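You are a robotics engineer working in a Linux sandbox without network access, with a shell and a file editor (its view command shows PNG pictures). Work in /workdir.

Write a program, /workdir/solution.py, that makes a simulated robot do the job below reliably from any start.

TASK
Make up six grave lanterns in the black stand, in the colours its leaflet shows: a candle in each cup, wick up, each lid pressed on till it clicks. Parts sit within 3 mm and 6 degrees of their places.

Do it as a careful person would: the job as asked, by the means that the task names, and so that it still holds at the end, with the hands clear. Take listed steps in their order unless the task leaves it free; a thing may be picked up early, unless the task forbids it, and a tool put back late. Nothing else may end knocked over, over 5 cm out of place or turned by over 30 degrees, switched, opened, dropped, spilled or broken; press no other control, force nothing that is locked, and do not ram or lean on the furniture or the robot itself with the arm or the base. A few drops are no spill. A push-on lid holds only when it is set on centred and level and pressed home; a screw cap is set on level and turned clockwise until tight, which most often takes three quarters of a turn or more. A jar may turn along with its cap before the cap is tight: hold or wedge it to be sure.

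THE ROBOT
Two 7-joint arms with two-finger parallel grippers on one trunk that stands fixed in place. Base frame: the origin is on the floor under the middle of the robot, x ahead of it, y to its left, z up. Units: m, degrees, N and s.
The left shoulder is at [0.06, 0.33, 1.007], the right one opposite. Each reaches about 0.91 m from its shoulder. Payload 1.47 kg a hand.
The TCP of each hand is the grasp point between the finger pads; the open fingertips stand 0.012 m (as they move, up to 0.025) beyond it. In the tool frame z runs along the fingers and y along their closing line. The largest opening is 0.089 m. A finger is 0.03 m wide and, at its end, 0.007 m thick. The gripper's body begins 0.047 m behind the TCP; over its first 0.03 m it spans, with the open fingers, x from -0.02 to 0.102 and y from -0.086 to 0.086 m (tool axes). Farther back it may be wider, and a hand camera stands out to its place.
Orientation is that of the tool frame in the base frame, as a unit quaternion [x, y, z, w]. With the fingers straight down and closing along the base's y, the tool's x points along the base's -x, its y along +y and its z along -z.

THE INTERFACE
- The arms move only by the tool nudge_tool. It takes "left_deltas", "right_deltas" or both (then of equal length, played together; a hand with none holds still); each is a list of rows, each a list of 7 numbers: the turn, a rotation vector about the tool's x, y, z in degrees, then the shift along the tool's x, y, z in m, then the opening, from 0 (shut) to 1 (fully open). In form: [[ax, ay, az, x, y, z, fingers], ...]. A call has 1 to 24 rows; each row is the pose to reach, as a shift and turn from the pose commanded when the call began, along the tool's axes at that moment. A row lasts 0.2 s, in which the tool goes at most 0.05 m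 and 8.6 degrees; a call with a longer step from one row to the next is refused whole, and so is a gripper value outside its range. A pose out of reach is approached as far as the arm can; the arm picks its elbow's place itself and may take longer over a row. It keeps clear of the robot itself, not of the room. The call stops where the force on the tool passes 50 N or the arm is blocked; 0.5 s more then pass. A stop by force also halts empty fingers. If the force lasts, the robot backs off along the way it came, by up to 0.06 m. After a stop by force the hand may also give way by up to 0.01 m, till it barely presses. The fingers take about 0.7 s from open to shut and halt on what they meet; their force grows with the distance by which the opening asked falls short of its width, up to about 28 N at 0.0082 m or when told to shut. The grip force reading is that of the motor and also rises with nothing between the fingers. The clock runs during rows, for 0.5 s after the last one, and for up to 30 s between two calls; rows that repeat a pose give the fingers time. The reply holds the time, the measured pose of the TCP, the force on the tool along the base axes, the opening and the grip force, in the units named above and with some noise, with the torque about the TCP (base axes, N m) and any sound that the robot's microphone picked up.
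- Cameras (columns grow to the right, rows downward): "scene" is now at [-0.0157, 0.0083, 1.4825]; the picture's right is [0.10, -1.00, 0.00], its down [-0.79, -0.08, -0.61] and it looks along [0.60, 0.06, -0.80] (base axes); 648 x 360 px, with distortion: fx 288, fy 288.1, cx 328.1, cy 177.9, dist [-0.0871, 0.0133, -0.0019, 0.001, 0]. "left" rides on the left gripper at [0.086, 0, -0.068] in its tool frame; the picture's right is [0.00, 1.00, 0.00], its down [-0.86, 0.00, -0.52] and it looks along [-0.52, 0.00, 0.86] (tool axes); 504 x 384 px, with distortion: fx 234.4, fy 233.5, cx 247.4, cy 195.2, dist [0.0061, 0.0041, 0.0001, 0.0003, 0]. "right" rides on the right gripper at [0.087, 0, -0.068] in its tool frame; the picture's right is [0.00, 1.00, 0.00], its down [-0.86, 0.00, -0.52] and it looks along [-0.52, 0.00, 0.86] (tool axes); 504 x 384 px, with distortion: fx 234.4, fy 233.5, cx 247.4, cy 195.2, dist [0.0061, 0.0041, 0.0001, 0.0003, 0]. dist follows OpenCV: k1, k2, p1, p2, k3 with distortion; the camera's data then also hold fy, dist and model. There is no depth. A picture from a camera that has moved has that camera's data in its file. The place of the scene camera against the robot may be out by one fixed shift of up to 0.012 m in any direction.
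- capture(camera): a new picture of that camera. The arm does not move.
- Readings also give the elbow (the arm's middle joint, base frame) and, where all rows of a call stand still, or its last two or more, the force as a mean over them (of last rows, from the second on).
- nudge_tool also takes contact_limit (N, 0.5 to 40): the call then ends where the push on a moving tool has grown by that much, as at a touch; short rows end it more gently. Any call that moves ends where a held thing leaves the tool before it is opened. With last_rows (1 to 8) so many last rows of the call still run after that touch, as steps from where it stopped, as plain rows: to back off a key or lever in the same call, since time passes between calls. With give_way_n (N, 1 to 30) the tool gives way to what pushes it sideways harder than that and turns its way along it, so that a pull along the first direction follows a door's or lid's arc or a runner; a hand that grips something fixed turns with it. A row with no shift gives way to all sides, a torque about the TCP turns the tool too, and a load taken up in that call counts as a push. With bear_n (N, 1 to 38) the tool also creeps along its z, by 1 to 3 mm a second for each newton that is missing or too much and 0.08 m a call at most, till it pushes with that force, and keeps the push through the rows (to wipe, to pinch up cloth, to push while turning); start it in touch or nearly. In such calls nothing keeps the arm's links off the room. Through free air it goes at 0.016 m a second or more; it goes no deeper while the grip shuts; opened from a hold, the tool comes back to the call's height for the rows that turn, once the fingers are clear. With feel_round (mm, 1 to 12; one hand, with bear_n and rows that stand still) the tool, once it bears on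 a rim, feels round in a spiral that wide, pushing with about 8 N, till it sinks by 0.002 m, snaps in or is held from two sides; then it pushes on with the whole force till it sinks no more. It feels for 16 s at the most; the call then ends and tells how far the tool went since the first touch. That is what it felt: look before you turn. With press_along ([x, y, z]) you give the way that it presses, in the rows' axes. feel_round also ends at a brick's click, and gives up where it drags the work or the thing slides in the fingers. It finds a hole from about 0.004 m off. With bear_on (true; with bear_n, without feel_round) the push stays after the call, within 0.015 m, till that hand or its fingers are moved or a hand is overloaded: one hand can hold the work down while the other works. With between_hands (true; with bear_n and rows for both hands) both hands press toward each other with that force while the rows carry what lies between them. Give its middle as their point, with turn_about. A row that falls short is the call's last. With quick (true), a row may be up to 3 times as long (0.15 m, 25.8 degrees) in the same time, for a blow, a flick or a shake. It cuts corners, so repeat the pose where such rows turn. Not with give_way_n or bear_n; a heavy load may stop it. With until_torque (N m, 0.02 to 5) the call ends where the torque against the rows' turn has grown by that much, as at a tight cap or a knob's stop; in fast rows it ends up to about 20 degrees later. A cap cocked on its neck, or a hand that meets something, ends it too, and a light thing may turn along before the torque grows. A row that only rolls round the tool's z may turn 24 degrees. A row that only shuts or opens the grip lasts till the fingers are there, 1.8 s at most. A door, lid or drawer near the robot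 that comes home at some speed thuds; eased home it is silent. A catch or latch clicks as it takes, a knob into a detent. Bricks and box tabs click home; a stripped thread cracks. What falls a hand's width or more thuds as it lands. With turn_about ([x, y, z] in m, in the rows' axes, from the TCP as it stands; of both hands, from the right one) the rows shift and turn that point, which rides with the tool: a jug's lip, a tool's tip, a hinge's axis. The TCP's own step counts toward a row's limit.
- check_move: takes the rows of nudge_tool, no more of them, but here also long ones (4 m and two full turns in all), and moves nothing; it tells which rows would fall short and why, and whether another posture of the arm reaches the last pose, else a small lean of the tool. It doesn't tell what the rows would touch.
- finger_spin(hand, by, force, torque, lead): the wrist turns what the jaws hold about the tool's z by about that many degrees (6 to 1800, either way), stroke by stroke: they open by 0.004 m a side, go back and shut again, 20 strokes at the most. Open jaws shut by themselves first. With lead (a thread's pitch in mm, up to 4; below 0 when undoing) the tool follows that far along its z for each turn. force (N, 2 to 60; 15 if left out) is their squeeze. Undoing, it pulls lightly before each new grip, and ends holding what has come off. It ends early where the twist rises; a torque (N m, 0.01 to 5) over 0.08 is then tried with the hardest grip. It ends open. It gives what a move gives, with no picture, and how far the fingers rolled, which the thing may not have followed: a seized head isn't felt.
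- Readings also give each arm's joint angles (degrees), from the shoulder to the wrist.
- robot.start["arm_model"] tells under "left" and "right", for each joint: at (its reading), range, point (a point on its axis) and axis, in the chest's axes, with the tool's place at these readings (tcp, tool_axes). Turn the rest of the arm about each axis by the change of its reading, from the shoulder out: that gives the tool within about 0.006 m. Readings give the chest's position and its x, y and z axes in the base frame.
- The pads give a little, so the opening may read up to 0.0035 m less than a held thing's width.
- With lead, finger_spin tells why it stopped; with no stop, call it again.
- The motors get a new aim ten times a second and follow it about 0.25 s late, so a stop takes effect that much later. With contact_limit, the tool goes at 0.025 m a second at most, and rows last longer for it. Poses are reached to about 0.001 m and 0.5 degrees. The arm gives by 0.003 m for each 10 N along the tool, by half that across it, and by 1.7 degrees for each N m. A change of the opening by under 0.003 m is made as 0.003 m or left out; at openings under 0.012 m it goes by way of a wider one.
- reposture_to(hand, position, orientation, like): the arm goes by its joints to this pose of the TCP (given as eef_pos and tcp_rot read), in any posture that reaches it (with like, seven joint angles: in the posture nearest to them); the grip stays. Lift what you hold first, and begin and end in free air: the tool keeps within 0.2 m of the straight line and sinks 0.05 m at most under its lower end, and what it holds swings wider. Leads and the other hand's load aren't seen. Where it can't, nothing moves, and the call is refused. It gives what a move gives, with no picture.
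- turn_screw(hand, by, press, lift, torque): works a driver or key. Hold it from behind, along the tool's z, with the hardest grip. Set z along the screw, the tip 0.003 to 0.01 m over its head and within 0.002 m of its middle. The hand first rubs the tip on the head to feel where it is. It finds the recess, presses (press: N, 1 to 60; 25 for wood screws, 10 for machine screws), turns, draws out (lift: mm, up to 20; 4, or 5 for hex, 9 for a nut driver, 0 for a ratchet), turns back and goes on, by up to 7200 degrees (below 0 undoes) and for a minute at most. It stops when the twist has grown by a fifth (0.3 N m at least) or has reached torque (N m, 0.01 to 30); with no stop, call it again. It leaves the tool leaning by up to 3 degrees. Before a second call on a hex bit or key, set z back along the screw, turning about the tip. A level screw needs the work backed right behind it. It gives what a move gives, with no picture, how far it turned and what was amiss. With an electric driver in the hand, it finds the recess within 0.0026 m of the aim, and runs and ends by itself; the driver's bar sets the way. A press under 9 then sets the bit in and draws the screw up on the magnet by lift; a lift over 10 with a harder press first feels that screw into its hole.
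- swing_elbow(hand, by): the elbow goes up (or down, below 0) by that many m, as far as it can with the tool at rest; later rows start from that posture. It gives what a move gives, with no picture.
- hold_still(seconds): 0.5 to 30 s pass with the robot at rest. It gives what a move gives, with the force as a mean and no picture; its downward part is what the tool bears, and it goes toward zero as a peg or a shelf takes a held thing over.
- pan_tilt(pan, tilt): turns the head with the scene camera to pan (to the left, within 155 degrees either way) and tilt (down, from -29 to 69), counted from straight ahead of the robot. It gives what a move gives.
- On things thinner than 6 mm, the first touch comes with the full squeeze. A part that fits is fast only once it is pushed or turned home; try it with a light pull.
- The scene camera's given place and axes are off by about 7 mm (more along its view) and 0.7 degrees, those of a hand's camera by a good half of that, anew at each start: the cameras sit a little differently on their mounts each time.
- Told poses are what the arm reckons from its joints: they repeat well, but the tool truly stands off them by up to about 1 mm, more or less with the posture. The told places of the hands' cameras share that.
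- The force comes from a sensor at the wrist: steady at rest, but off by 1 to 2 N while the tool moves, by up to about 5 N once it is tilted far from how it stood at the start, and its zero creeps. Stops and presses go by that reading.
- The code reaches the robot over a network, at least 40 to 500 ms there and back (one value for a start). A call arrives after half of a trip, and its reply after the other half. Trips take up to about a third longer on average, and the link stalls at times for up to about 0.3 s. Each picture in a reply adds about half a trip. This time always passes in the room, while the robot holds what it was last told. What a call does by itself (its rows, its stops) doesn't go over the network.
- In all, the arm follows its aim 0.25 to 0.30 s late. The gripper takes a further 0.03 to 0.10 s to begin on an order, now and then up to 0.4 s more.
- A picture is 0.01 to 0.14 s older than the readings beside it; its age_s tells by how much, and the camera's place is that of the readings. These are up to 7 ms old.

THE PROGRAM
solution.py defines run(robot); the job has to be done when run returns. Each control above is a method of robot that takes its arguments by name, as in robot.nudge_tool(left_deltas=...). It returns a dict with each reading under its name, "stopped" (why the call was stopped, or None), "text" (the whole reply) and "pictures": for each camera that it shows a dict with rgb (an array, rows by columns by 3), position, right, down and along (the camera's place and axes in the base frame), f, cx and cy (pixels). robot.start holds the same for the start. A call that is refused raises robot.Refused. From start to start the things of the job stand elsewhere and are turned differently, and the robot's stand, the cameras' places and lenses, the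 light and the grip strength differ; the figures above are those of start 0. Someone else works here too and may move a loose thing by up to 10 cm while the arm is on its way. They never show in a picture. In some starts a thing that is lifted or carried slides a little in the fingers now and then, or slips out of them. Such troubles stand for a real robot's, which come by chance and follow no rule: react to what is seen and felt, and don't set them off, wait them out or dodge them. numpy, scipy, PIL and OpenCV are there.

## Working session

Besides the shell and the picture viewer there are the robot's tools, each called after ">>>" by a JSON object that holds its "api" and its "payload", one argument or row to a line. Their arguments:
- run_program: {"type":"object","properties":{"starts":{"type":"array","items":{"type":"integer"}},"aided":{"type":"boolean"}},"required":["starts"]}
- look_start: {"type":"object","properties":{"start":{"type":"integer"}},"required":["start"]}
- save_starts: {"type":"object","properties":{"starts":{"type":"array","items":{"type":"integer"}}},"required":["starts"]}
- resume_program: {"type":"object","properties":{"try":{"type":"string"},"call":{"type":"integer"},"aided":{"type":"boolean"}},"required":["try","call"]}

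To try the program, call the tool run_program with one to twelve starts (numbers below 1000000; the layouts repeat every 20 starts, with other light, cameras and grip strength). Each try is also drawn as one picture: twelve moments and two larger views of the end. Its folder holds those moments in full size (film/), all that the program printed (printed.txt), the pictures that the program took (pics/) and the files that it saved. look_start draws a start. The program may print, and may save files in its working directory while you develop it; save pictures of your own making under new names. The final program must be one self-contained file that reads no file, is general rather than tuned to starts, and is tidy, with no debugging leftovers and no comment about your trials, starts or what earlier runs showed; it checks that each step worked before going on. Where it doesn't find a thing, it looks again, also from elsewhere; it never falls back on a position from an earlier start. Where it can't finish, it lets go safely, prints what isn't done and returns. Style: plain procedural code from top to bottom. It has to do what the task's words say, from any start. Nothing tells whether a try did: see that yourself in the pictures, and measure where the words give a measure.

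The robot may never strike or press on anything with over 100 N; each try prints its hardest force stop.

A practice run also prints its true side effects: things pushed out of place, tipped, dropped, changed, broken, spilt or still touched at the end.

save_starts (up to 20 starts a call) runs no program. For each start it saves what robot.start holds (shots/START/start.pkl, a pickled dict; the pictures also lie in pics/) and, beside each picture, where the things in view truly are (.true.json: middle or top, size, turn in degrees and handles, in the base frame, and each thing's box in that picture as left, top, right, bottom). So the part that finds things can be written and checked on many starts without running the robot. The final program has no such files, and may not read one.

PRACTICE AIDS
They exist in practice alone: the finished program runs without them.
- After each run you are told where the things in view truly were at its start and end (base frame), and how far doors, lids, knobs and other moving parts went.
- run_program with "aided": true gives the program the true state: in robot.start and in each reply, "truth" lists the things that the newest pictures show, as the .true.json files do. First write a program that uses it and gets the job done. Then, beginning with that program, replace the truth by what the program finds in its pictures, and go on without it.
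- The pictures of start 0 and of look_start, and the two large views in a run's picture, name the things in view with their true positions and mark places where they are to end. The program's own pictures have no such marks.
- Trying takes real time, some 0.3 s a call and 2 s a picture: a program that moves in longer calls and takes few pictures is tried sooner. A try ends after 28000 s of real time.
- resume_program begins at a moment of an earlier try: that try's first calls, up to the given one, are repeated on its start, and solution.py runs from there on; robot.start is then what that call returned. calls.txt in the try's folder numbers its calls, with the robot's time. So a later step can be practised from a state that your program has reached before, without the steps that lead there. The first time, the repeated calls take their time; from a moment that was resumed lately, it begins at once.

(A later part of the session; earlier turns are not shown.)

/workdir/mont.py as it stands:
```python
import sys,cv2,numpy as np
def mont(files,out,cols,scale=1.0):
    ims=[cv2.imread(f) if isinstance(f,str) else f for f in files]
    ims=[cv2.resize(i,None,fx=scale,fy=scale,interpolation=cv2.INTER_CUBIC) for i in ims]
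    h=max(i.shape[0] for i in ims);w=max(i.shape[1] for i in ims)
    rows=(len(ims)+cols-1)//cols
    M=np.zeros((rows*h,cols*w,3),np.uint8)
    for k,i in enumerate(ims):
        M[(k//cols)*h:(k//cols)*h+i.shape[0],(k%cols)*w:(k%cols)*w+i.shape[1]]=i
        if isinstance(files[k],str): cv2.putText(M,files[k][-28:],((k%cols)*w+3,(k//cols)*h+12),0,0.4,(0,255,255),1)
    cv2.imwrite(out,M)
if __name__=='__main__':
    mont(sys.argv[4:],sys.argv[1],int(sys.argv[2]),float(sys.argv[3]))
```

```bash
cd /workdir/dev; cat p3_see.py p5_round.py
```

```text
# ---------------------------------------------------------------- pictures

def circle(count):
    angles = np.arange(count) * 2 * np.pi / count
    return np.stack([np.cos(angles), np.sin(angles), 0 * angles], -1)


def remount(picture, error):
    """Correct a picture's camera by a shift and a turn in the camera's own axes."""
    told = np.array([picture["right"], picture["down"], picture["along"]], float)
    picture["eye"] = np.array(picture["position"], float) + error[:3] @ told
    picture["axes"] = Rotation.from_rotvec(error[3:]).as_matrix() @ told


def project(picture, points):
    local = (points - picture["eye"]) @ picture["axes"].T
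    depth = np.maximum(local[..., 2], 0.01)
    x, y = np.clip(local[..., 0] / depth, -3, 3), np.clip(local[..., 1] / depth, -3, 3)
    k1, k2, p1, p2, k3 = picture["dist"]
    r = np.minimum(x * x + y * y, 2.6)
    gain = 1 + r * (k1 + r * (k2 + r * k3))
    u = x * gain + 2 * p1 * x * y + p2 * (r + 2 * x * x)
    v = y * gain + 2 * p2 * x * y + p1 * (r + 2 * y * y)
    return np.stack([picture["f"] * u + picture["cx"], picture["fy"] * v + picture["cy"]], -1)


def sight_lines(picture, pixels):
    lens = np.array([[picture["f"], 0, picture["cx"]], [0, picture["fy"], picture["cy"]], [0, 0, 1]])
    flat = cv2.undistortPoints(np.array(pixels, float).reshape(-1, 1, 2), lens, np.array(picture["dist"], float))[:, 0]
    return np.c_[flat, np.ones(len(flat))] @ picture["axes"]


def at_height(picture, pixels, height):
    lines = sight_lines(picture, pixels)
    return picture["eye"] + lines * (height - picture["eye"][2]) / np.minimum(lines[:, 2:], -0.01)


def sample(image, pixels):
    """The image's values at pixels, zero outside it."""
    flat = pixels.reshape(-1, 2).astype(np.float32)
    padded = np.resize(flat, (-(-len(flat) // 512), 512, 2))
    values = cv2.remap(image, padded, None, cv2.INTER_LINEAR)
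    return values.reshape(-1, *image.shape[2:])[:len(flat)].reshape(*pixels.shape[:-1], *image.shape[2:])


def shadow(picture, clouds, grow=0):
    """The mask of the pixels that convex clouds of points cover."""
    mask = np.zeros(picture["image"].shape[:2], np.uint8)
    for points in clouds:
        cv2.fillConvexPoly(mask, cv2.convexHull(project(picture, points).round().astype(np.int32)), 1)
    return cv2.dilate(mask, np.ones((2 * grow + 1,) * 2, np.uint8)).astype(np.float32)


def ramp(value, none, full):
    return np.clip((value - none) / (full - none), 0, 1).astype(np.float32)


def tints(image):
    logs = np.log(image + 6)
    return logs[..., 0] - logs[..., 1], logs[..., 2] - logs[..., 1], logs.max(-1)


def table_tint(image):
    """Redness, blueness and brightness of the green table top, against which the other colours are judged."""
    red, blue, light = tints(cv2.GaussianBlur(image, (0, 0), 2))
    green = (red < -0.04) & (red > -0.35) & (blue < 0.02) & (blue > -0.3) & (red + blue < -0.14) & (light > 4.3)
    return [np.median(tint[green] if green.any() else tint) for tint in (red, blue, light)]


def colour_maps(image, reference):
    """How much each pixel looks like each kind of thing, from 0 to 1."""
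    red, blue, light = (tint - base for tint, base in zip(tints(image), reference))
    golden = ramp(-blue - 1.1 * red, -0.05, 0.1)
    return {
        "red": ramp(red, 0.55, 0.9) * ramp(blue + 0.3 * red, -0.2, 0),
        "blue": ramp(blue, 0.3, 0.55) * ramp(red, 0.2, 0),
        "yellow": ramp(blue, -0.45, -0.9) * golden,
        "gold": ramp(blue, -0.18, -0.42) * golden,
        "white": (ramp(red + 0.4 * blue, 0.05, 0.11) * ramp(red - blue, 0.46, 0.34) * ramp(red, 0.36, 0.28)
                  * ramp(blue, 0.28, 0.2) * ramp(light, -0.9, -0.5)),
        "table": (ramp(np.abs(red + 0.4 * blue), 0.11, 0.05) * ramp(np.abs(blue), 0.2, 0.1)
                  * ramp(light, -0.9, -0.6)),
        "blueness": blue.astype(np.float32),
        "light": light.astype(np.float32),
    }


def finger_shadow(picture):
    place, axes = picture["tool"]
    clouds = []
    for tip, pad, link in finger_blocks(picture["opening"]):
        root = link * [1, 0.25, 1] + [0, 0, -0.025]
        clouds += [place + np.vstack(cloud) @ axes.T for cloud in ([tip, pad], [link, link[[0, 5]] * [1, 0.7, 1], root])]
    return shadow(picture, clouds, 2)


def take_picture(job, hand):
    """A picture from a hand's camera, with its colour maps and the mask of what the fingers leave clear."""
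    picture = dict(job["robot"].capture(camera=hand)["pictures"][hand], camera=hand,
                   tool=tool_pose(job, hand), opening=job["reading"][hand + "_opening"])
    picture.setdefault("fy", picture["f"])
    picture.setdefault("dist", np.zeros(5))
    image = picture["image"] = cv2.GaussianBlur(np.asarray(picture.pop("rgb"), np.float32), (0, 0), 0.7)
    if hand not in job["tint"]:
        job["tint"][hand] = table_tint(image)
    picture.update(colour_maps(image, job["tint"][hand]))
    remount(picture, job["mount"][hand])
    picture["clear"] = 1 - finger_shadow(picture)
    return picture


def peak(scores, offsets):
    """For each row of scores, the offset of its highest point, between the samples, and its height."""
    rows, best = np.arange(len(scores)), scores[:, 1:-1].argmax(1) + 1
    before, top, after = (scores[rows, best + k] for k in (-1, 0, 1))
    shift = np.clip((after - before) / np.maximum(2 * (2 * top - before - after), 1e-6), -0.5, 0.5)
    return offsets[best] + shift * (offsets[1] - offsets[0]), top


def across_line(picture, points, along, outward):
    """Pixels of points on a line in space, and the picture's direction across that line, toward outward."""
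    pixels = project(picture, points)
    normals = unit(project(picture, points + 1e-4 * along) - pixels + 1e-9)[:, ::-1] * [1, -1]
    sign = np.sign(((project(picture, points + 1e-4 * outward) - pixels) * normals).sum(1, keepdims=True))
    return pixels, normals * sign


# ---------------------------------------------------------------- the stand and the cameras' mounts

RING_RAYS = np.tile(circle(28), (len(SEATS), 1))
RING_POINTS = np.repeat(SEATS, 28, 0) + RING_RADIUS * RING_RAYS + RING_HEIGHT * UP


def ridges(picture):
    """Thin bright colourless lines on a dark ground, as the tops of the rings are."""
    if "ridges" not in picture:
        grey = picture["image"].min(2)
        ground = cv2.GaussianBlur(picture["image"].max(2), (0, 0), 3)
        picture["ridges"] = np.tanh(2 * (grey - cv2.GaussianBlur(grey, (0, 0), 3)) / (ground + 15))
    return picture["ridges"]


def seat_evidence(pictures, grid, cell, colour):
    """For each point of a level grid, how much it looks like a seat: an empty one, or one topped by this colour."""
    if colour:
        top = (SEAT_HEIGHT[KIND[colour]] + 0.9 * HEIGHT[KIND[colour]]) * UP
        flat = np.mean([sample(picture[colour], project(picture, grid + top)) for picture in pictures], 0)
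        return np.maximum(cv2.GaussianBlur(flat, (0, 0), 2) - cv2.GaussianBlur(flat, (0, 0), 8), 0)
    flat = np.mean([sample(np.maximum(ridges(picture), 0), project(picture, grid + RING_HEIGHT * UP)) for picture in pictures], 0)
    kernel = np.exp(-((np.hypot(*np.mgrid[-8:9, -8:9]) * cell - RING_RADIUS) / 0.003) ** 2)
    return np.sqrt(np.maximum(cv2.filter2D(flat, -1, kernel / kernel.sum()) - cv2.GaussianBlur(flat, (0, 0), 2), 0))


def search_stand(job, pictures, heights):
    """The rough pose (x, y, table height, yaw) that matches the six seats best, anywhere on the table."""
    cell = 0.004
    grid = block(np.arange(0.3, 1.0, cell), np.arange(-0.5, 0.5, cell), [0.0]).reshape(250, -1, 3)
    looks = [(seat[2], stack[-1]["colour"] if stack else None) for seat, stack in zip(SEATS, job["stacks"])]
    best = (-np.inf, None)
    for height in heights:
        maps = {look: seat_evidence(pictures, grid + (height + look[0]) * UP, cell, look[1]) for look in set(looks)}
        for yaw in range(-180, 180, 3):
            shifts = (SEATS @ turn("z", yaw).T / cell).round().astype(int)
            score = np.mean([np.roll(maps[look], (-j, -i), (0, 1)) for look, (i, j, _) in zip(looks, shifts)], 0)
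            if score.max() > best[0]:
                best = (score.max(), np.array([*grid.reshape(-1, 3)[score.argmax(), :2], height, yaw]))
    return best[1]


def ring_points(stand):
    return stand[:3] + RING_POINTS @ turn("z", stand[3]).T


def trace_rings(picture, stand, reach):
    """Where the ring tops show near where they are expected: pixels, directions across them, and weights."""
    rays = RING_RAYS @ turn("z", stand[3]).T
    pixels, normals = across_line(picture, ring_points(stand), np.cross(UP, rays), rays)
    offsets = np.arange(-reach, reach + 0.1, 0.5)
    lines = pixels[:, None] + offsets[:, None] * normals[:, None]
    found, strength = peak(sample(ridges(picture), lines), offsets)
    seen = sample(picture["clear"], lines).min(1) > 0.99
    return pixels + found[:, None] * normals, normals, ramp(strength, 0.08, 0.3) * seen


def misfit(picture, points, trace):
    pixels, normals, weights = trace
    return weights * ((project(picture, points) - pixels) * normals).sum(1)


def ring_share(picture, stand, chosen=True):
    """The share of the chosen ring points in sight at which a ring's top does show."""
    points = ring_points(stand)
    pixels, _, weights = trace_rings(picture, stand, 4)
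    expected = project(picture, points)
    seen = chosen & (sample(cv2.erode(picture["clear"], np.ones((7, 7))), expected) > 0.99)
    return ((weights > 0.5) & (np.linalg.norm(pixels - expected, axis=1) < 1.3) & seen).sum() / max(seen.sum(), 12)


def finger_edges(opening):
    """Points on the outline of the open fingers as the hand's camera sees it, with directions along and out."""
    y, z = opening / 2, fingertip(opening) - 0.0026
    edges = ([[(0.015, y + d, z), (0, 1, 0), (1, 0, 1)] for d in (0.0032, 0.004, 0.0048, 0.0056)]
             + [[(x, y, z), (1, 0, 0), (0, -1, 0)] for x in (0.007, 0.002, -0.003, -0.008)]
             + [[(-0.0145, y, z - d), (0, 0, 1), (0, -1, 0)] for d in (0.010, 0.018, 0.026)]
             + [[(0.015, y + 0.0075, z - d), (0, 0, 1), (0, 1, 0)] for d in (0.004, 0.007, 0.010)])
    return np.moveaxis(np.vstack([edges, np.array(edges) * [1, -1, 1]]), 1, 0)


def trace_fingers(pictures, reach):
    """The finger edges in the mean of a hand's pictures, in which all else blurs out."""
    first, (place, axes) = pictures[0], pictures[0]["tool"]
    points, along, outward = finger_edges(first["opening"]) @ axes.T
    pixels, normals = across_line(first, place + points, along, outward)
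    mean = np.mean([picture["image"].mean(2) for picture in pictures], 0)
    offsets = np.arange(-reach, reach + 0.1, 0.5)
    profile = sample(mean, pixels[:, None] + offsets[:, None] * normals[:, None])
    found, strength = peak(np.gradient(profile, 0.5, axis=1), offsets)
    return place + points, (pixels + found[:, None] * normals, normals, ramp(strength, 4, 10))


def calibrate(job, pictures):
    """Fit the stand's pose and the hand cameras' mounts to the rings and the fingers."""
    hands = [hand for hand in HANDS if any(picture["camera"] == hand for picture in pictures)]
    spread = np.array([0.004] * 3 + [0.007] * 3)
    stand_spread, first = np.array([0.03, 0.03, 0.03, 10]), job["stand"].copy()

    def apply(values):
        job["stand"] = first + values[:4] * stand_spread
        for k, hand in enumerate(hands):
            job["mount"][hand] = values[4 + 6 * k:10 + 6 * k] * spread
        for picture in pictures:
            remount(picture, job["mount"][picture["camera"]])

    def residuals(values):
        apply(values)
        rings, sags = ring_points(job["stand"]), 0.0005 * values[4 + 6 * len(hands):].reshape(-1, 3)
        errors = np.concatenate([misfit(*args) for args in zip(pictures, rings + sags[:, None], ring_traces)])
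        edges = np.concatenate([misfit(own[0], *trace) for own, trace in zip(by_hand, finger_traces)])
        return np.r_[values, soften(errors, reach / 6), 2.5 * soften(edges, reach / 3)]

    by_hand = [[picture for picture in pictures if picture["camera"] == hand] for hand in hands]
    values = np.zeros(4 + 6 * len(hands) + 3 * len(pictures))
    for reach in (11, 8, 5, 2.5, 2.5):
        ring_traces = [trace_rings(picture, job["stand"], reach) for picture in pictures]
        finger_traces = [trace_fingers(own, 1.8 * reach) for own in by_hand]
        values = least_squares(residuals, values, max_nfev=8).x
        apply(values)


def soften(errors, scale):
    """Residuals whose squares grow ever more slowly beyond scale, so that stray ones count little."""
    return np.sign(errors) * scale * np.sqrt(np.log1p((errors / scale) ** 2))


# ---------------------------------------------------------------- getting about and looking round

SURVEY_HEIGHT = 1.09
SURVEY_VIEWS = ((0.54, 0.14, 24), (0.42, 0.14, 12), (0.66, 0.14, 31), (0.68, 0.42, 33), (0.54, 0.42, 24), (0.42, 0.42, 12))
SPREADS = (0.0, -0.07, 0.09)
REST_POSTURE = [-85, 35, 90, 110, -30, 60, 20]
SURE = 0.6


def reachable(job, hand, poses):
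    place, axes = tool_pose(job, hand)
    rows = [[*map(float, step), 1.0] for step in steps_to(poses, place, axes)]
    try:
        return "fall short" not in job["robot"].check_move(**{hand + "_deltas": rows})["text"]
    except job["robot"].Refused:
        return False


def arrived(job, hand, place, axes):
    now, now_axes = tool_pose(job, hand)
    return np.linalg.norm(now - place) < 0.004 and np.abs(now_axes - axes).max() < 0.04


def rest_pose(hand):
    return np.array([0.48, 0.62 * SIDE[hand], SURVEY_HEIGHT]), attitude(35 * SIDE[hand], 15)


def unwind(job, hand):
    """Go to the resting place in the posture from which the arm reaches the whole table."""
    place, axes = rest_pose(hand)
    try:
        note(job, job["robot"].reposture_to(hand=hand, position=place.tolist(), like=REST_POSTURE,
                                            orientation=Rotation.from_matrix(axes).as_quat().tolist()))
    except job["robot"].Refused:
        follow(job, hand, [(place, axes)])


def park(job, hand):
    for _ in range(2):
        if follow(job, hand, find_way(job, hand, *rest_pose(hand))):
            unwind(job, hand)
            break
    job["out"].discard(hand)


def rise(job, hand, height):
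    place, axes = tool_pose(job, hand)
    return follow(job, hand, [(place + height * UP, axes)], step=0.02)


def travel(job, hand, place, axes, onward=()):
    """Go to a pose over the things on the table, provided that the poses onward from it are in reach as well."""
    if OTHER[hand] in job["out"]:
        park(job, OTHER[hand])
    way = find_way(job, hand, place, axes)
    if not reachable(job, hand, [*way, *onward]):
        park(job, hand)
        way = find_way(job, hand, place, axes)
        if not reachable(job, hand, [*way, *onward]):
            return False
    job["out"].add(hand)
    return follow(job, hand, way) and arrived(job, hand, place, axes)


def views_of(job, hand, target, views):
    """Pictures of a place from each (distance, swing, lean) that the hand can get to."""
    if not job["held"][hand]:
        job["opening"][hand] = FULL_OPENING
    return [take_picture(job, hand) for view in views if travel(job, hand, *view_pose(job, hand, target, *view))]


def fly_over(job, spread=0.0):
    """Pictures of the whole table from high above; spread moves the views sideways."""
    pictures = []
    for hand in list(job["out"]):
        park(job, hand)
    for hand in HANDS:
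        job["opening"][hand] = FULL_OPENING
        for x, y, lean in SURVEY_VIEWS:
            place = np.array([x, (y + spread) * SIDE[hand], SURVEY_HEIGHT])
            follow(job, hand, [(place, attitude(0.5 * bearing(hand, place), lean))])
            pictures.append(take_picture(job, hand))
        follow(job, hand, [rest_pose(hand)])
    return pictures


def missing(job):
    """The colours of the parts that the job needs and whose place isn't known, one entry for each."""
    colours = [colour for layers in LAYERS for colour in layers]
    for part in resting_parts(job) + [part for part in job["held"].values() if part]:
        colours.remove(part["colour"])
    return colours


def review(job, pictures, fallen=True):
    """Strike off the loose parts that the pictures show to be gone, and look for all that are missing."""
    def stays(part):
        matches = [match(picture, part, unhidden(picture, part, known)) for picture in showing(pictures, middle(part))]
        scores = [score for score, seen in matches if seen > 0.6]
        return len(scores) < 2 or max(scores) > 0.5
    known = resting_parts(job)
    job["loose"] = [part for part in job["loose"] if stays(part)]
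    for part in find_parts(job, pictures, sorted(set(missing(job))), resting_parts(job), fallen):
        if part["score"] > SURE and part["colour"] in missing(job):
            job["loose"].append(dict(part, fell=fallen))


def look_around(job, hand, place):
    target = np.r_[place[:2], job["table"]]
    review(job, views_of(job, hand, target, ((0.32, 0, 30), (0.32, -60, 5), (0.32, 60, 5))))


def survey(job):
    """Find the stand, the parts and the obstacles, and calibrate the hands' cameras; tells whether the stand was found."""
    for hand in HANDS:
        rise(job, hand, max(SURVEY_HEIGHT - tool_pose(job, hand)[0][2], 0))
        unwind(job, hand)
    for spread in SPREADS:
        pictures = fly_over(job, spread)
        job["stand"] = search_stand(job, pictures, np.arange(0.68, 0.82, 0.01))
        calibrate(job, pictures)
        job["table"], job["loose"] = job["stand"][2], []
        review(job, pictures, fallen=False)
        map_clutter(job, pictures)
        close = [picture for hand in HANDS for picture in
                 views_of(job, hand, job["stand"][:3] + 0.04 * UP, ((0.22, 0, 30), (0.25, -60, 15), (0.25, 65, 15)))]
        calibrate(job, close + pictures)
        if len(close) > 3 and min(ring_share(picture, job["stand"]) for picture in close) > 0.6:
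            job["table"], job["loose"] = job["stand"][2], []
            review(job, pictures + close, fallen=False)
            if missing(job):
                pictures += fly_over(job, spread + 0.08)
                review(job, pictures + close)
            map_clutter(job, pictures + close)
            return True
    return False
```

```bash
cd /workdir/dev; cat p35_parts.py dbg.py x1.py build.sh data.py
```

```text
# ---------------------------------------------------------------- finding parts

def new_part(colour, foot, axis=UP):
    return {"colour": colour, "kind": KIND[colour], "foot": np.array(foot, float), "axis": np.array(axis, float)}


def flipped(part):
    return dict(part, foot=part["foot"] + HEIGHT[part["kind"]] * part["axis"], axis=-part["axis"])


def tilting(axis):
    """The least turn that takes the vertical to an axis."""
    hinge = unit(np.cross(UP, axis) + [1e-9, 0, 0])
    return Rotation.from_rotvec(hinge * np.arccos(np.clip(axis[2], -1, 1))).as_matrix()


def surface(part, count=36):
    rings = np.vstack([radius * circle(count) + height * UP for radius, height in PROFILE[part["kind"]]])
    return part["foot"] + rings @ tilting(part["axis"]).T


def pixel_size(picture, point):
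    return max((point - picture["eye"]) @ picture["axes"][2], 0.03) / picture["f"]


def outline(picture, points, count=56):
    """Evenly spaced points on the outline of a convex cloud, their pixels, and the directions out of it."""
    pixels = project(picture, points)
    hull = cv2.convexHull(pixels.astype(np.float32), returnPoints=False)[:, 0]
    hull = np.r_[hull, hull[0]]
    length = np.r_[0, np.cumsum(np.linalg.norm(np.diff(pixels[hull], axis=0), axis=1))]
    spots = np.linspace(0, length[-1], count, endpoint=False)
    points = np.stack([np.interp(spots, length, values) for values in points[hull].T], 1)
    pixels = project(picture, points)
    normals = unit(np.roll(pixels, -1, 0) - np.roll(pixels, 1, 0) + 1e-9)[:, ::-1] * [1, -1]
    return points, pixels, normals * np.sign((normals * (pixels - pixels.mean(0))).sum())


def near_brim(picture, part):
    """The near side of a cup's mouth or a candle's top, which shows within its outline: points, pixels, directions."""
    top = part["foot"] + HEIGHT[part["kind"]] * part["axis"]
    rays = circle(40) @ tilting(part["axis"]).T
    points = top + BRIM.get(part["kind"], 0) * rays
    sight = unit(picture["eye"] - points)
    shown = ((sight * rays).sum(1) > 0.08) & (sight @ part["axis"] > 0.15) & (part["kind"] in BRIM)
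    return points[shown], *across_line(picture, points[shown], np.cross(part["axis"], rays[shown]), rays[shown])


def trace_part(picture, part, reach, clear):
    """Look for a part's edges within reach of where they should be: points, directions, offsets, weights, seen."""
    rim = outline(picture, surface(part))
    points, pixels, normals = (np.vstack(pair) for pair in zip(rim, near_brim(picture, part)))
    reach = max(reach / pixel_size(picture, middle(part)), 2.0)
    offsets = np.arange(-np.ceil(reach) - 3, np.ceil(reach) + 3.1, 0.5)
    lines = pixels[:, None] + offsets[:, None] * normals[:, None]
    colours, own = sample(picture["image"], lines), sample(picture[part["colour"]], lines)
    change = colours[:, 8:-4] - colours[:, 4:-8]
    contrast = np.linalg.norm(change - 0.6 * change.mean(-1, keepdims=True), axis=-1) / (colours.mean() + 60)
    inside, outside = own[:, :-12], own[:, 12:]
    alike = ramp(colours[:, 12:].mean(-1) / (colours[:, :-12].mean(-1) + 1), 0.7, 0.95) if part["colour"] == "white" else 1
    sure = inside * (1 - 0.8 * outside * alike)
    sure[len(rim[0]):] = outside[len(rim[0]):]
    free = ndimage.minimum_filter1d(sample(clear, lines), 7, axis=1)[:, 6:-6] > 0.99
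    offsets = offsets[6:-6]
    scores = np.sqrt(contrast) * ndimage.maximum_filter1d(sure, 3, axis=1) * free
    found, strength = peak(scores * (1 - 0.2 * (offsets / (reach + 3)) ** 2), offsets)
    glossy_foot = ((points - part["foot"]) @ part["axis"] < 0.020) & (part["kind"] == "cup")
    return points, normals, found, ramp(strength - 0.2 * glossy_foot, 0.08, 0.2), free[:, len(offsets) // 2]


def unhidden(picture, part, others):
    """The mask of the pixels at which neither a finger nor a nearer part hides this one."""
    sight, nearer = picture["eye"] - middle(part), []
    for other in others:
        way = middle(other) - middle(part)
        if 0.02 < np.hypot(*way[:2]) < 0.2 and way @ (sight * [1, 1, 0.5]) > 0:
            nearer.append(surface(other, 12))
    return picture["clear"] * (1 - shadow(picture, nearer, 1)) if nearer else picture["clear"]


def resting_freedom(part):
    """The ways in which a part on the table may be off: columns of shift and turn, one deviation each."""
    return np.diag([0.02, 0.02, 0.0005, 0, 0, 0] if abs(part["axis"][2]) > 0.99 else [0.02, 0.02, 0.0005, 0.03, 0.03, 0.5])


def held_freedom(part, place, axes):
    """The ways in which a held part may slide between the pads and swivel about them."""
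    x, y, z = axes.T
    swivel = np.r_[np.cross(y, middle(part) - place - 0.01 * z), y]
    return np.array([[*0.002 * x, 0, 0, 0], [*0.0004 * y, 0, 0, 0], [*0.003 * z, 0, 0, 0], [*0.003 * UP, 0, 0, 0],
                     0.04 * swivel]).T


def fit_part(pictures, guess, freedom, reaches, others=()):
    """The part moved within its freedom till its outline lies on the edges in the pictures."""
    views = [(picture, unhidden(picture, guess, others)) for picture in pictures]
    part, values = dict(guess), np.zeros(freedom.shape[1])
    for reach in reaches:
        normal, pull = np.eye(len(values)), -values
        for picture, clear in views:
            points, normals, found, weights, _ = trace_part(picture, part, reach, clear)
            slopes = project(picture, points[:, None] + 1e-4 * np.eye(3)) - project(picture, points)[:, None]
            slopes = np.einsum("nij,nj->ni", slopes, normals) / 1e-4
            rows = np.c_[slopes, np.cross(points - middle(part), slopes)] @ freedom
            size = pixel_size(picture, middle(part))
            weights = weights / (1 + (found / max(0.4 * reach / size, 0.8)) ** 2) / (1.5 ** 2 + (0.001 / size) ** 2)
            normal, pull = normal + rows.T * weights @ rows, pull + rows.T * weights @ found
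        values = values + np.linalg.solve(normal, pull)
        move = freedom @ values
        part["axis"] = Rotation.from_rotvec(move[3:]).apply(guess["axis"])
        part["foot"] = middle(guess) + move[:3] - part["axis"] * HEIGHT[part["kind"]] / 2
    return part


def match(picture, part, clear):
    """How well a part's outline and colour agree with a picture, from 0 to 1, and the share of it in sight."""
    _, _, found, weights, seen = trace_part(picture, part, 0.005, clear)
    if not seen.any():
        return 0.0, 0.0
    slack = 0.8 + 0.0008 / pixel_size(picture, middle(part))
    pixels = outline(picture, surface(part))[1]
    within = pixels + np.array([0.15, 0.3, 0.5])[:, None, None] * (pixels.mean(0) - pixels)
    own = sample(picture[part["colour"]], within) + 0.7 * (part["kind"] == "cup") * sample(picture["white"], within)
    coloured = np.average(own, weights=sample(clear, within) + 1e-6)
    return float((weights * ramp(np.abs(found), 2 * slack, slack))[seen].mean() * ramp(coloured, 0.2, 0.7)), seen.mean()


def agreement(pictures, part, others=(), least_seen=0.5):
    """The match of a part over the better half of the pictures that show it; in the rest it may be hidden."""
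    matches = [match(picture, part, unhidden(picture, part, others)) for picture in pictures]
    scores = sorted((score for score, seen in matches if seen > least_seen), reverse=True)
    count = max((len(scores) + 1) // 2, min(len(pictures), 2), 1)
    return sum(scores[:count]) / count


def top_mark(picture, part):
    """How clearly the end that is taken for a part's top shows a wick or an open mouth: over 1 if it does."""
    top = part["foot"] + HEIGHT[part["kind"]] * part["axis"]
    if part["kind"] == "candle":
        across = unit(np.cross(part["axis"], picture["eye"] - top) + 1e-6)
        wick = top + np.linspace(0.001, 0.006, 6)[:, None, None] * part["axis"] + np.arange(-12, 13)[:, None] * 0.0005 * across
        light = sample(picture["light"], project(picture, wick)).mean(0)
        return (np.minimum(light[:-12], light[12:]) - light[6:-6]).max() / 0.05
    rays = circle(24) @ tilting(part["axis"]).T
    rays = rays[rays @ unit(picture["eye"] - top) < 0.1]
    radii = np.array([0.012, 0.015, 0.0195, 0.0205, 0.0215])[:, None, None]
    strength = np.ptp(sample(picture["image"], project(picture, top + radii * rays)), axis=-1) + 5
    return np.median(np.log(strength[2:].max(0) / strength[:2].mean(0))) / 0.12


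def showing(pictures, point):
    return [picture for picture in pictures if sample(picture["clear"], project(picture, point + 0.02 * circle(6))).any()]


def blobs(picture, colour, table):
    """Places on the table over which the picture shows a patch of a part's colour and about its width."""
    kind = KIND[colour]
    mask = picture[colour] > 0.5
    if colour == "white":
        mask &= picture["light"] > cv2.dilate(picture["light"], np.ones((15, 15))) - 0.45
    mask = ndimage.binary_fill_holes(cv2.morphologyEx(mask.astype(np.uint8), cv2.MORPH_CLOSE, np.ones((3, 3))))
    depth = cv2.GaussianBlur(cv2.distanceTransform(mask.astype(np.uint8), cv2.DIST_L2, 5), (0, 0), 2)
    pixels = np.argwhere((depth == cv2.dilate(depth, np.ones((9, 9)))) & (depth > 2.5))[:, ::-1]
    places = at_height(picture, pixels, table + 0.5 * HEIGHT[kind]) if len(pixels) else []
    return [np.r_[place[:2], table] for (u, v), place in zip(pixels, places)
            if 0.45 < depth[v, u] * pixel_size(picture, place) / RADIUS[kind] < 1.5
            and 0.2 < place[0] < 1.05 and abs(place[1]) < 0.8]


def poses_at(colour, place, fallen):
    """The ways in which a part may rest at a place on the table."""
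    kind = KIND[colour]
    if not fallen:
        return [new_part(colour, place)]
    if kind == "lid":
        return [new_part(colour, place), flipped(new_part(colour, place))]
    return [new_part(colour, place)] + [new_part(colour, place + RADIUS[kind] * UP - axis * HEIGHT[kind] / 2, axis)
                                        for axis in circle(8)[:4]]


def apart(part, others, gap=0.03):
    return all(np.linalg.norm((middle(part) - middle(other))[:2]) > gap for other in others)


def find_parts(job, pictures, colours, known=(), fallen=False):
    """Parts of these colours on the table, other than the known ones, the surest first."""
    tried, found = [], []
    for colour in colours:
        for picture in pictures:
            for place in blobs(picture, colour, job["table"]):
                seed = new_part(colour, place)
                own = [part for part in found if part["colour"] == colour and part["score"] > 0.8]
                if not (apart(seed, [*known, *own], 0.02) and apart(seed, [t for t in tried if t["colour"] == colour], 0.008)):
                    continue
                tried.append(seed)
                views = sorted(showing(pictures, middle(seed)), key=lambda view: np.linalg.norm(view["eye"] - place))[:6]
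                for guess in poses_at(colour, place, fallen):
                    part = fit_part(views, guess, resting_freedom(guess), (0.02, 0.014, 0.008), known)
                    if agreement(views, part, known) > 0.15:
                        part = fit_part(views, part, resting_freedom(part), (0.008, 0.005, 0.003), known)
                        found.append(dict(part, score=agreement(views, part, known)))
    parts = []
    for part in sorted(found, key=lambda part: -part["score"]):
        if part["score"] > 0.2 and apart(part, [*known, *parts]):
            parts.append(part)
    return parts


def find_stray(job, pictures, colour):
    """The best match for a part that has fallen onto the stand or against it, in any attitude."""
    known = resting_parts(job)
    steps = np.arange(-0.16, 0.16, 0.008)
    grid = job["stand"][:3] + block(steps, steps[5:-5], np.arange(0.016, 0.17, 0.008)) @ turn("z", job["stand"][3]).T
    grid = grid[room_at(job, grid) > -0.003]
    votes = np.ones(len(grid))
    for picture in pictures:
        alike = [surface(part, 12) for part in known if {part["colour"], colour} in ({colour}, {"yellow", "gold"})]
        mask = picture[colour] * (1 - 0.8 * shadow(picture, alike, 1)) * (colour != "white" or picture["light"] > -0.2)
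        mask = np.where(picture["clear"] > 0, mask, 0.3).astype(np.float32)
        votes *= 0.1 + sample(cv2.GaussianBlur(mask, (0, 0), 9), project(picture, grid))
    free, found = np.diag([0.02, 0.02, 0.02, 0.5, 0.5, 0.5]), []
    axes = [unit(axis) for axis in block(*[[-1.0, 0.0, 1.0]] * 3) if axis.any()]
    for _ in range(3):
        centre = grid[votes.argmax()]
        votes[np.linalg.norm(grid - centre, axis=1) < 0.035] = 0
        for axis in axes if KIND[colour] == "lid" else axes[13:]:
            part = new_part(colour, centre - axis * HEIGHT[KIND[colour]] / 2, axis)
            part = fit_part(pictures, part, free, (0.016, 0.014, 0.011, 0.008))
            part = fit_part(pictures, part, free, (0.007, 0.005, 0.003), known)
            part = flipped(part) if part["axis"][2] < 0 and part["kind"] != "lid" else part
            if all(np.linalg.norm(middle(part) - middle(other)) > 0.025 for other in known):
                found.append(dict(part, score=agreement(pictures, part, known, 0.35)))
    return max(found, key=lambda part: part["score"], default=None)


# ---------------------------------------------------------------- mapping what else is on the table

def stand_blocks(job):
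    corners = [block([-STAND_HALF[0], STAND_HALF[0]], [0, 2 * y], [0, z + RING_HEIGHT]) for _, y, z in SEATS[[1, 4]]]
    return [job["stand"][:3] + tier @ turn("z", job["stand"][3]).T for tier in corners]


def map_grid(job):
    cells = np.moveaxis(np.indices((*MAP_SHAPE[:2], 1)), 0, -1)[:, :, 0]
    return cells * MAP_CELL + [*MAP_CORNER, job["table"]]


def map_clutter(job, pictures):
    """Carve the space over the table: it is free wherever bare table, a part or the stand shows through it."""
    grid = map_grid(job)
    free, sighted = np.zeros(MAP_SHAPE, bool), np.zeros(MAP_SHAPE[:2], int)
    known = [surface(part, 12) for part in job["loose"]] + stand_blocks(job)
    for picture in pictures:
        bare = cv2.morphologyEx((picture["table"] > 0.5).astype(np.float32), cv2.MORPH_OPEN, np.ones((5, 5)))
        sighted += sample(bare, project(picture, grid)) > 0.99
        bare = np.maximum(bare, shadow(picture, known, 3)) * picture["clear"]
        for level in range(MAP_SHAPE[2]):
            free[..., level] |= sample(bare, project(picture, grid + level * MAP_CELL * UP)) > 0.99
    hull = cv2.convexHull(np.argwhere(ndimage.binary_opening(sighted > 1, iterations=2))[:, ::-1].astype(np.int32))
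    top = ndimage.binary_erosion(cv2.fillConvexPoly(np.zeros(MAP_SHAPE[:2], np.uint8), hull, 1), iterations=2)
    taken = ndimage.binary_opening(top & ~free[..., 0], np.ones((2, 2)))
    free[..., :LEAST_LEVELS], free[..., MOST_LEVELS:] = False, True
    solid = np.logical_and.accumulate(~free, 2) & taken[..., None]
    job["clutter"] = ndimage.distance_transform_edt(~solid, sampling=MAP_CELL) - MAP_CELL / 2
    job["bare"] = ndimage.distance_transform_edt(top & ~taken, sampling=MAP_CELL)


# ---- dev wrappers
import pickle as _pk, time as _time, traceback as _tb
_LOG=[];_OUT=[];_DEPTH=[0];_JOB=[None]
def _fmt(v):
        if 'robot' in v: return ''
        if 'image' in v: return 'pic%d'%v.get('n',-1)
        if 'foot' in v: return '%s@%s%s%s'%(v['colour'],_fmt(v['foot']),'' if v['axis'][2]>.9999 else '^'+str(v['axis'].round(2)),' s%.2f'%v['score'] if 'score' in v else '')
        if 'cost' in v: return '%s seat%s cost%.1f %s'%(v['hand'],v.get('seat'),v['cost'],_fmt(v.get('part')))
    if isinstance(v,np.ndarray):
        if v.shape==(3,3): return 'h%.0f/l%.0f'%tuple(heading_lean(v))
        return '('+','.join('%.1f'%(x*1000) for x in v.ravel()[:3])+(' %.1f'%v[3] if v.size==4 else '')+')'
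    if isinstance(v,(list,tuple)): return '['+' '.join(_fmt(x) for x in v[:8])+']' if not(v and isinstance(v[0],dict) and 'image' in v[0]) else 'pics%s'%[p['n'] for p in v]
    if isinstance(v,(float,np.floating)): return '%.3f'%v
    return str(v)
def _say(*a): _OUT.append('  '*_DEPTH[0]+' '.join(map(str,a)))
def _wrap(name,post=None,args=True):
    f=globals().get(name)
    if f is None: return
    def g(*a,**k):
        i=len(_OUT);_say(name,*([_fmt(x) for x in a] if args else []));_DEPTH[0]+=1
        try: r=f(*a,**k)
        finally: _DEPTH[0]-=1
        _OUT[i]+=' -> '+_fmt(r)+(' | '+post(r,*a) if post else '');return r
    globals()[name]=g
_tp=take_picture
def take_picture(job,hand):
    robot=job['robot'];_JOB[0]=job
    class R:
        def capture(s,camera):
            r=robot.capture(camera=camera);p=dict(r['pictures'][camera]);p['png']=cv2.imencode('.png',p.pop('rgb'))[1]
            p.update(cam=hand,tag=_tb.extract_stack()[-4].name,truth=r.get('truth',[]),reading={k:v for k,v in job['reading'].items() if k not in('pictures','truth','text')},state=_pk.dumps({k:v for k,v in job.items() if k not in('robot','reading','clutter','bare')}));_LOG.append(p);return r
    job['robot']=R()
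    try: p=_tp(job,hand)
    finally: job['robot']=robot
    p['n']=len(_LOG)-1;return p
_note=note
def note(job,reply):
    if reply['stopped'] and 'as much as was asked' not in reply['stopped']: _say('!! STOP t',reply['time'],reply['stopped'][:160])
    if reply.get('heard'): _say('heard t',reply['time'],reply['heard'])
    return _note(job,reply)
_fo=follow
def follow(job,hand,poses,step=0.035,**o):
    r=_fo(job,hand,poses,step,**o)
    if o: _say('guarded',r,'left %.1f'%((tool_pose(job,hand)[0]-poses[-1][0])[2]*1000),job['reading'][hand+'_contact_force'],'t',job['reading']['time'],'J',np.round(job['reading'][hand+'_joint angles']).astype(int))
    return r
_se=send
def send(job,hand,steps,**o):
    if 'bear_n' in o:_say('bear',o['bear_n'])
    return _se(job,hand,steps,**o)
_re=reachable
def reachable(*a):
    r=_re(*a)
    if not r:_say('!! unreachable',a[1],_fmt(a[2][-1]),np.round(a[0]['reading'][a[1]+'_joint angles']))
    return r
_tr=travel
def travel(*a):
    r=_tr(*a)
    if not r:_say('!! travel failed',*map(_fmt,a[:4]))
    return r
_lp=look_past_load
def look_past_load(job,hand):
    h=job['held'][hand];p=_lp(job,hand);g=job['held'][hand]
    if g is not h and g:_say('!! slid pic',p['n'],_fmt(g['foot']-h['foot']),'%.1f deg'%np.degrees(np.arccos(min(1,g['axis']@h['axis']))))
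    return p
def _sg(r,job,pic,part,*a):
    o=without(resting_parts(job),part);q=r or part
    return _fmt(q['foot']-part['foot'])+' m%.2f/%.2f'%match(pic,q,unhidden(pic,q,o))+' pic%d'%pic['n']+('' if r else ' !!')
def _ls(r,job,pics,seat):
    if r is None: return '!!'
    st=job['stacks'][seat];d=r-seat_place(job,seat)
    if st: m=st[2 if len(st)==3 else 0];q=agreement(pics,dict(m,foot=np.r_[r[:2],m['foot'][2]]),resting_parts(job),.25)
    else: q=ring_share(pics[0],job['stand']+[*d,0],np.repeat(np.arange(6)==seat,28))
    return _fmt(d)+' q%.2f'%q
_bad=lambda r,*a:'' if r else '!!'
_wrap('sight',_sg,False);_wrap('locate_seat',_ls)
_wrap('calibrate',lambda r,job,pics:_fmt(job['stand'])+str([(job['mount'][h]*1000).round(1).tolist() for h in HANDS])+str([round(float(ring_share(p,job['stand'])),2) for p in pics[:6]]),False)
_wrap('review',lambda r,job,*a:'missing %s min %.2f'%(missing(job),min([p.get('score',1) for p in job['loose']]+[1]))+' '+_fmt([p for p in job['loose'] if not upright(p)]))
for _n in('pick_up','put_in','lower_in','seated','set_down'): _wrap(_n,_bad)
for _n in('choose_move','press_lid','inspect_stand','look_around','recover','fly_over','choose_grip','make_handy','find_stray','top_mark','hand_over','reseat_lid'): _wrap(_n)
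_run=run
def run(robot):
    t=_time.process_time()
    try: (globals().get('_test') or _run)(robot)
    except Exception: _OUT.append('!! '+_tb.format_exc()[-900:])
    finally:
        open('trace.txt','w').write('\n'.join(_OUT));job=_JOB[0] or {}
        _pk.dump(_LOG,open('log.pkl','wb'));_pk.dump({k:job[k].astype(np.float16) for k in('clutter','bare') if k in job},open('map.pkl','wb'))
        print('\n'.join(l.strip()[:110] if 'Traceback' not in l else l for l in _OUT if '!!' in l)[-1000:]);print('cpu %.0f pics %d'%(_time.process_time()-t,len(_LOG)))
def _lay(job,colour,hand):
    parts=[p for p in job['loose'] if p['colour']==colour and upright(p) and not p.get('handy')]
    T=[take_table(job,hand,p) for p in parts];k=9
    i=int(np.argmin([t[0][k] for t in T]));part=parts[i];_say('cost',T[i][0][k])
    if not pick_up(job,hand,part,attitude(T[i][1][k],LEANS[k])): return recover(job,hand)
    global RIGHTING_LEANS
    old=RIGHTING_LEANS;RIGHTING_LEANS=(0,1);pl,ax=resting_poses(job,hand)[1];RIGHTING_LEANS=old;h,l=heading_lean(ax)
    if colour=='gold': ax=attitude(h,l-10)
    if travel(job,hand,pl+.06*UP,ax,[(pl,ax)]):
        follow(job,hand,[(pl+(.025 if colour=='gold' else .012)*UP,ax)],step=.004,contact_limit=4);let_go(job,hand);rise(job,hand,.05)
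        n=len(_LOG);look_around(job,hand,pl)
        _say('TRUTH',[(t['name'],t['centre'],t['tilt'],t['yaw']) for t in _LOG[-1]['truth'] if t['tilt']>5])
    else: set_down(job,hand)
def _newjob(robot):
    return {"robot": robot, "reading": robot.start, "heard": "", "out": set(), "doubt": False, "tint": {},
           "opening": dict.fromkeys(HANDS, FULL_OPENING), "held": dict.fromkeys(HANDS),
           "mount": dict.fromkeys(HANDS, np.zeros(6)), "loose": [], "stacks": [[] for _ in SEATS],
           "clicked": [False for _ in SEATS]}
def _test(robot):
    job=_newjob(robot);survey(job)
    for c,h in(('gold','right'),('white','right'),('red','left'),('white','left'),('yellow','left'),('gold','right')): _lay(job,c,h)
    _say('=== ASSEMBLE');assemble(job);[park(job,h) for h in list(job['out'])];report(job)
#!/bin/bash
# build.sh [extra files]: concatenates the parts (plus dev extras) into solution.py
cd /workdir/dev; cat p1_*.py p2_*.py p3_*.py p35_*.py p4_*.py p5_*.py p6_*.py "$@" > ../solution.py; python -m pyflakes ../solution.py 2>/dev/null; python -c "import ast;ast.parse(open('/workdir/solution.py').read())"; wc -l ../solution.py
import pickle,cv2,numpy as np,sys,glob
sys.path.insert(0,'/workdir')
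from mont import mont
RUNS=['007_start10']+[f'009_start{s}' for s in (0,3,7,12,16,19,14,2)]
def log(run,tags=None):
    L=pickle.load(open(f'/workdir/runs/{run}/log.pkl','rb'))
    L=[p for p in L if tags is None or p['tag'] in tags or p['tag'].split()[0] in tags]
    for p in L: p['rgb']=cv2.imdecode(p['png'],1)
    return L
def bgr(p): return np.ascontiguousarray(p['rgb'][...,::-1])
import types
def lib():
    m=types.ModuleType('sol');src=''.join(open(f).read() for f in sorted(glob.glob('/workdir/dev/p[0-9]*.py'),key=lambda f:f.split('/')[-1].split('_')[0]));open('/workdir/tmp/lib.py','w').write(src);exec(compile(src,'/workdir/tmp/lib.py','exec'),m.__dict__);return m
def newjob(): return dict(tint={},mount={c:np.zeros(6) for c in('left','right','scene')},loose=[],stacks=[[] for _ in range(6)])
def pic(S,job,p):
    job['robot']=types.SimpleNamespace(capture=lambda camera:{'pictures':{camera:p}});job['reading']=p['reading'];return S.take_picture(job,p['cam'])
def tstand(L):
    t=[t for p in L for t in p['truth'] if 'stand' in t['name']][0];return np.array([*t['centre'][:2],t['foot_top_z'][0],t['yaw']])
def show(p): return np.ascontiguousarray(p['image'][...,::-1].clip(0,255).astype(np.uint8))
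np.set_printoptions(suppress=True,linewidth=200)

def tparts(L):
    out=[]
    for p in L:
        for t in p['truth']:
            k=t['name'].split()[-1]
            if k in('cup','candle','lid'):
                c={'candle':'white','lid':'gold'}.get(k,t['name'].split()[0]);f=np.array([*t['centre'][:2],t['foot_top_z'][0]])
                if all(np.linalg.norm(f-o['foot'])>.003 for o in out): out.append(dict(kind=k,colour=c,foot=f,axis=np.array([0,0,1.]),tilt=t['tilt'],centre=np.array(t['centre'])))
    return out
def loadrun(S,run,tags):
    CAL=pickle.load(open('/workdir/tmp/cal.pkl','rb'));job=newjob();job['stand'],job['mount'],job['tint']=CAL[run];job['table']=job['stand'][2]
    L=log(run,tags);return job,L,[pic(S,job,p) for p in L]
def crop(S,p,part,size=250,txt='',half=None,others=()):
    clear=S.unhidden(p,part,others);pts,n,f,w,seen=S.trace_part(p,part,.005,clear);px=S.project(p,pts);c=(px.min(0)+px.max(0))/2;h=half or (px.max(0)-px.min(0)).max()*.65;k=size/2/h
    M=np.array([[k,0,size/2-k*c[0]],[0,k,size/2-k*c[1]]]);im=cv2.warpAffine(show(p),M,(size,size),flags=cv2.INTER_CUBIC)
    for a,b,ww,s in zip(px,px+f[:,None]*n,w,seen):
        cv2.circle(im,tuple((M@[*a,1]).round().astype(int).tolist()),1,(0,255,0) if s else (255,128,0),-1)
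        if ww>.5: cv2.circle(im,tuple((M@[*b,1]).round().astype(int).tolist()),1,(255,0,255),-1)
    cv2.putText(im,txt,(2,12),0,.4,(0,255,255),1);return im
def load2(S,run,idx):
    L=pickle.load(open(f'/workdir/runs/{run}/log.pkl','rb'));idx=[i%len(L) for i in idx];job=pickle.loads(L[idx[-1]]['state']);job.update({k:v.astype(float) for k,v in pickle.load(open(f'/workdir/runs/{run}/map.pkl','rb')).items()})
    P=[]
    for i in idx: p=L[i];p['rgb']=cv2.imdecode(p['png'],1);P.append(dict(pic(S,job,p),n=i))
    return job,P
```

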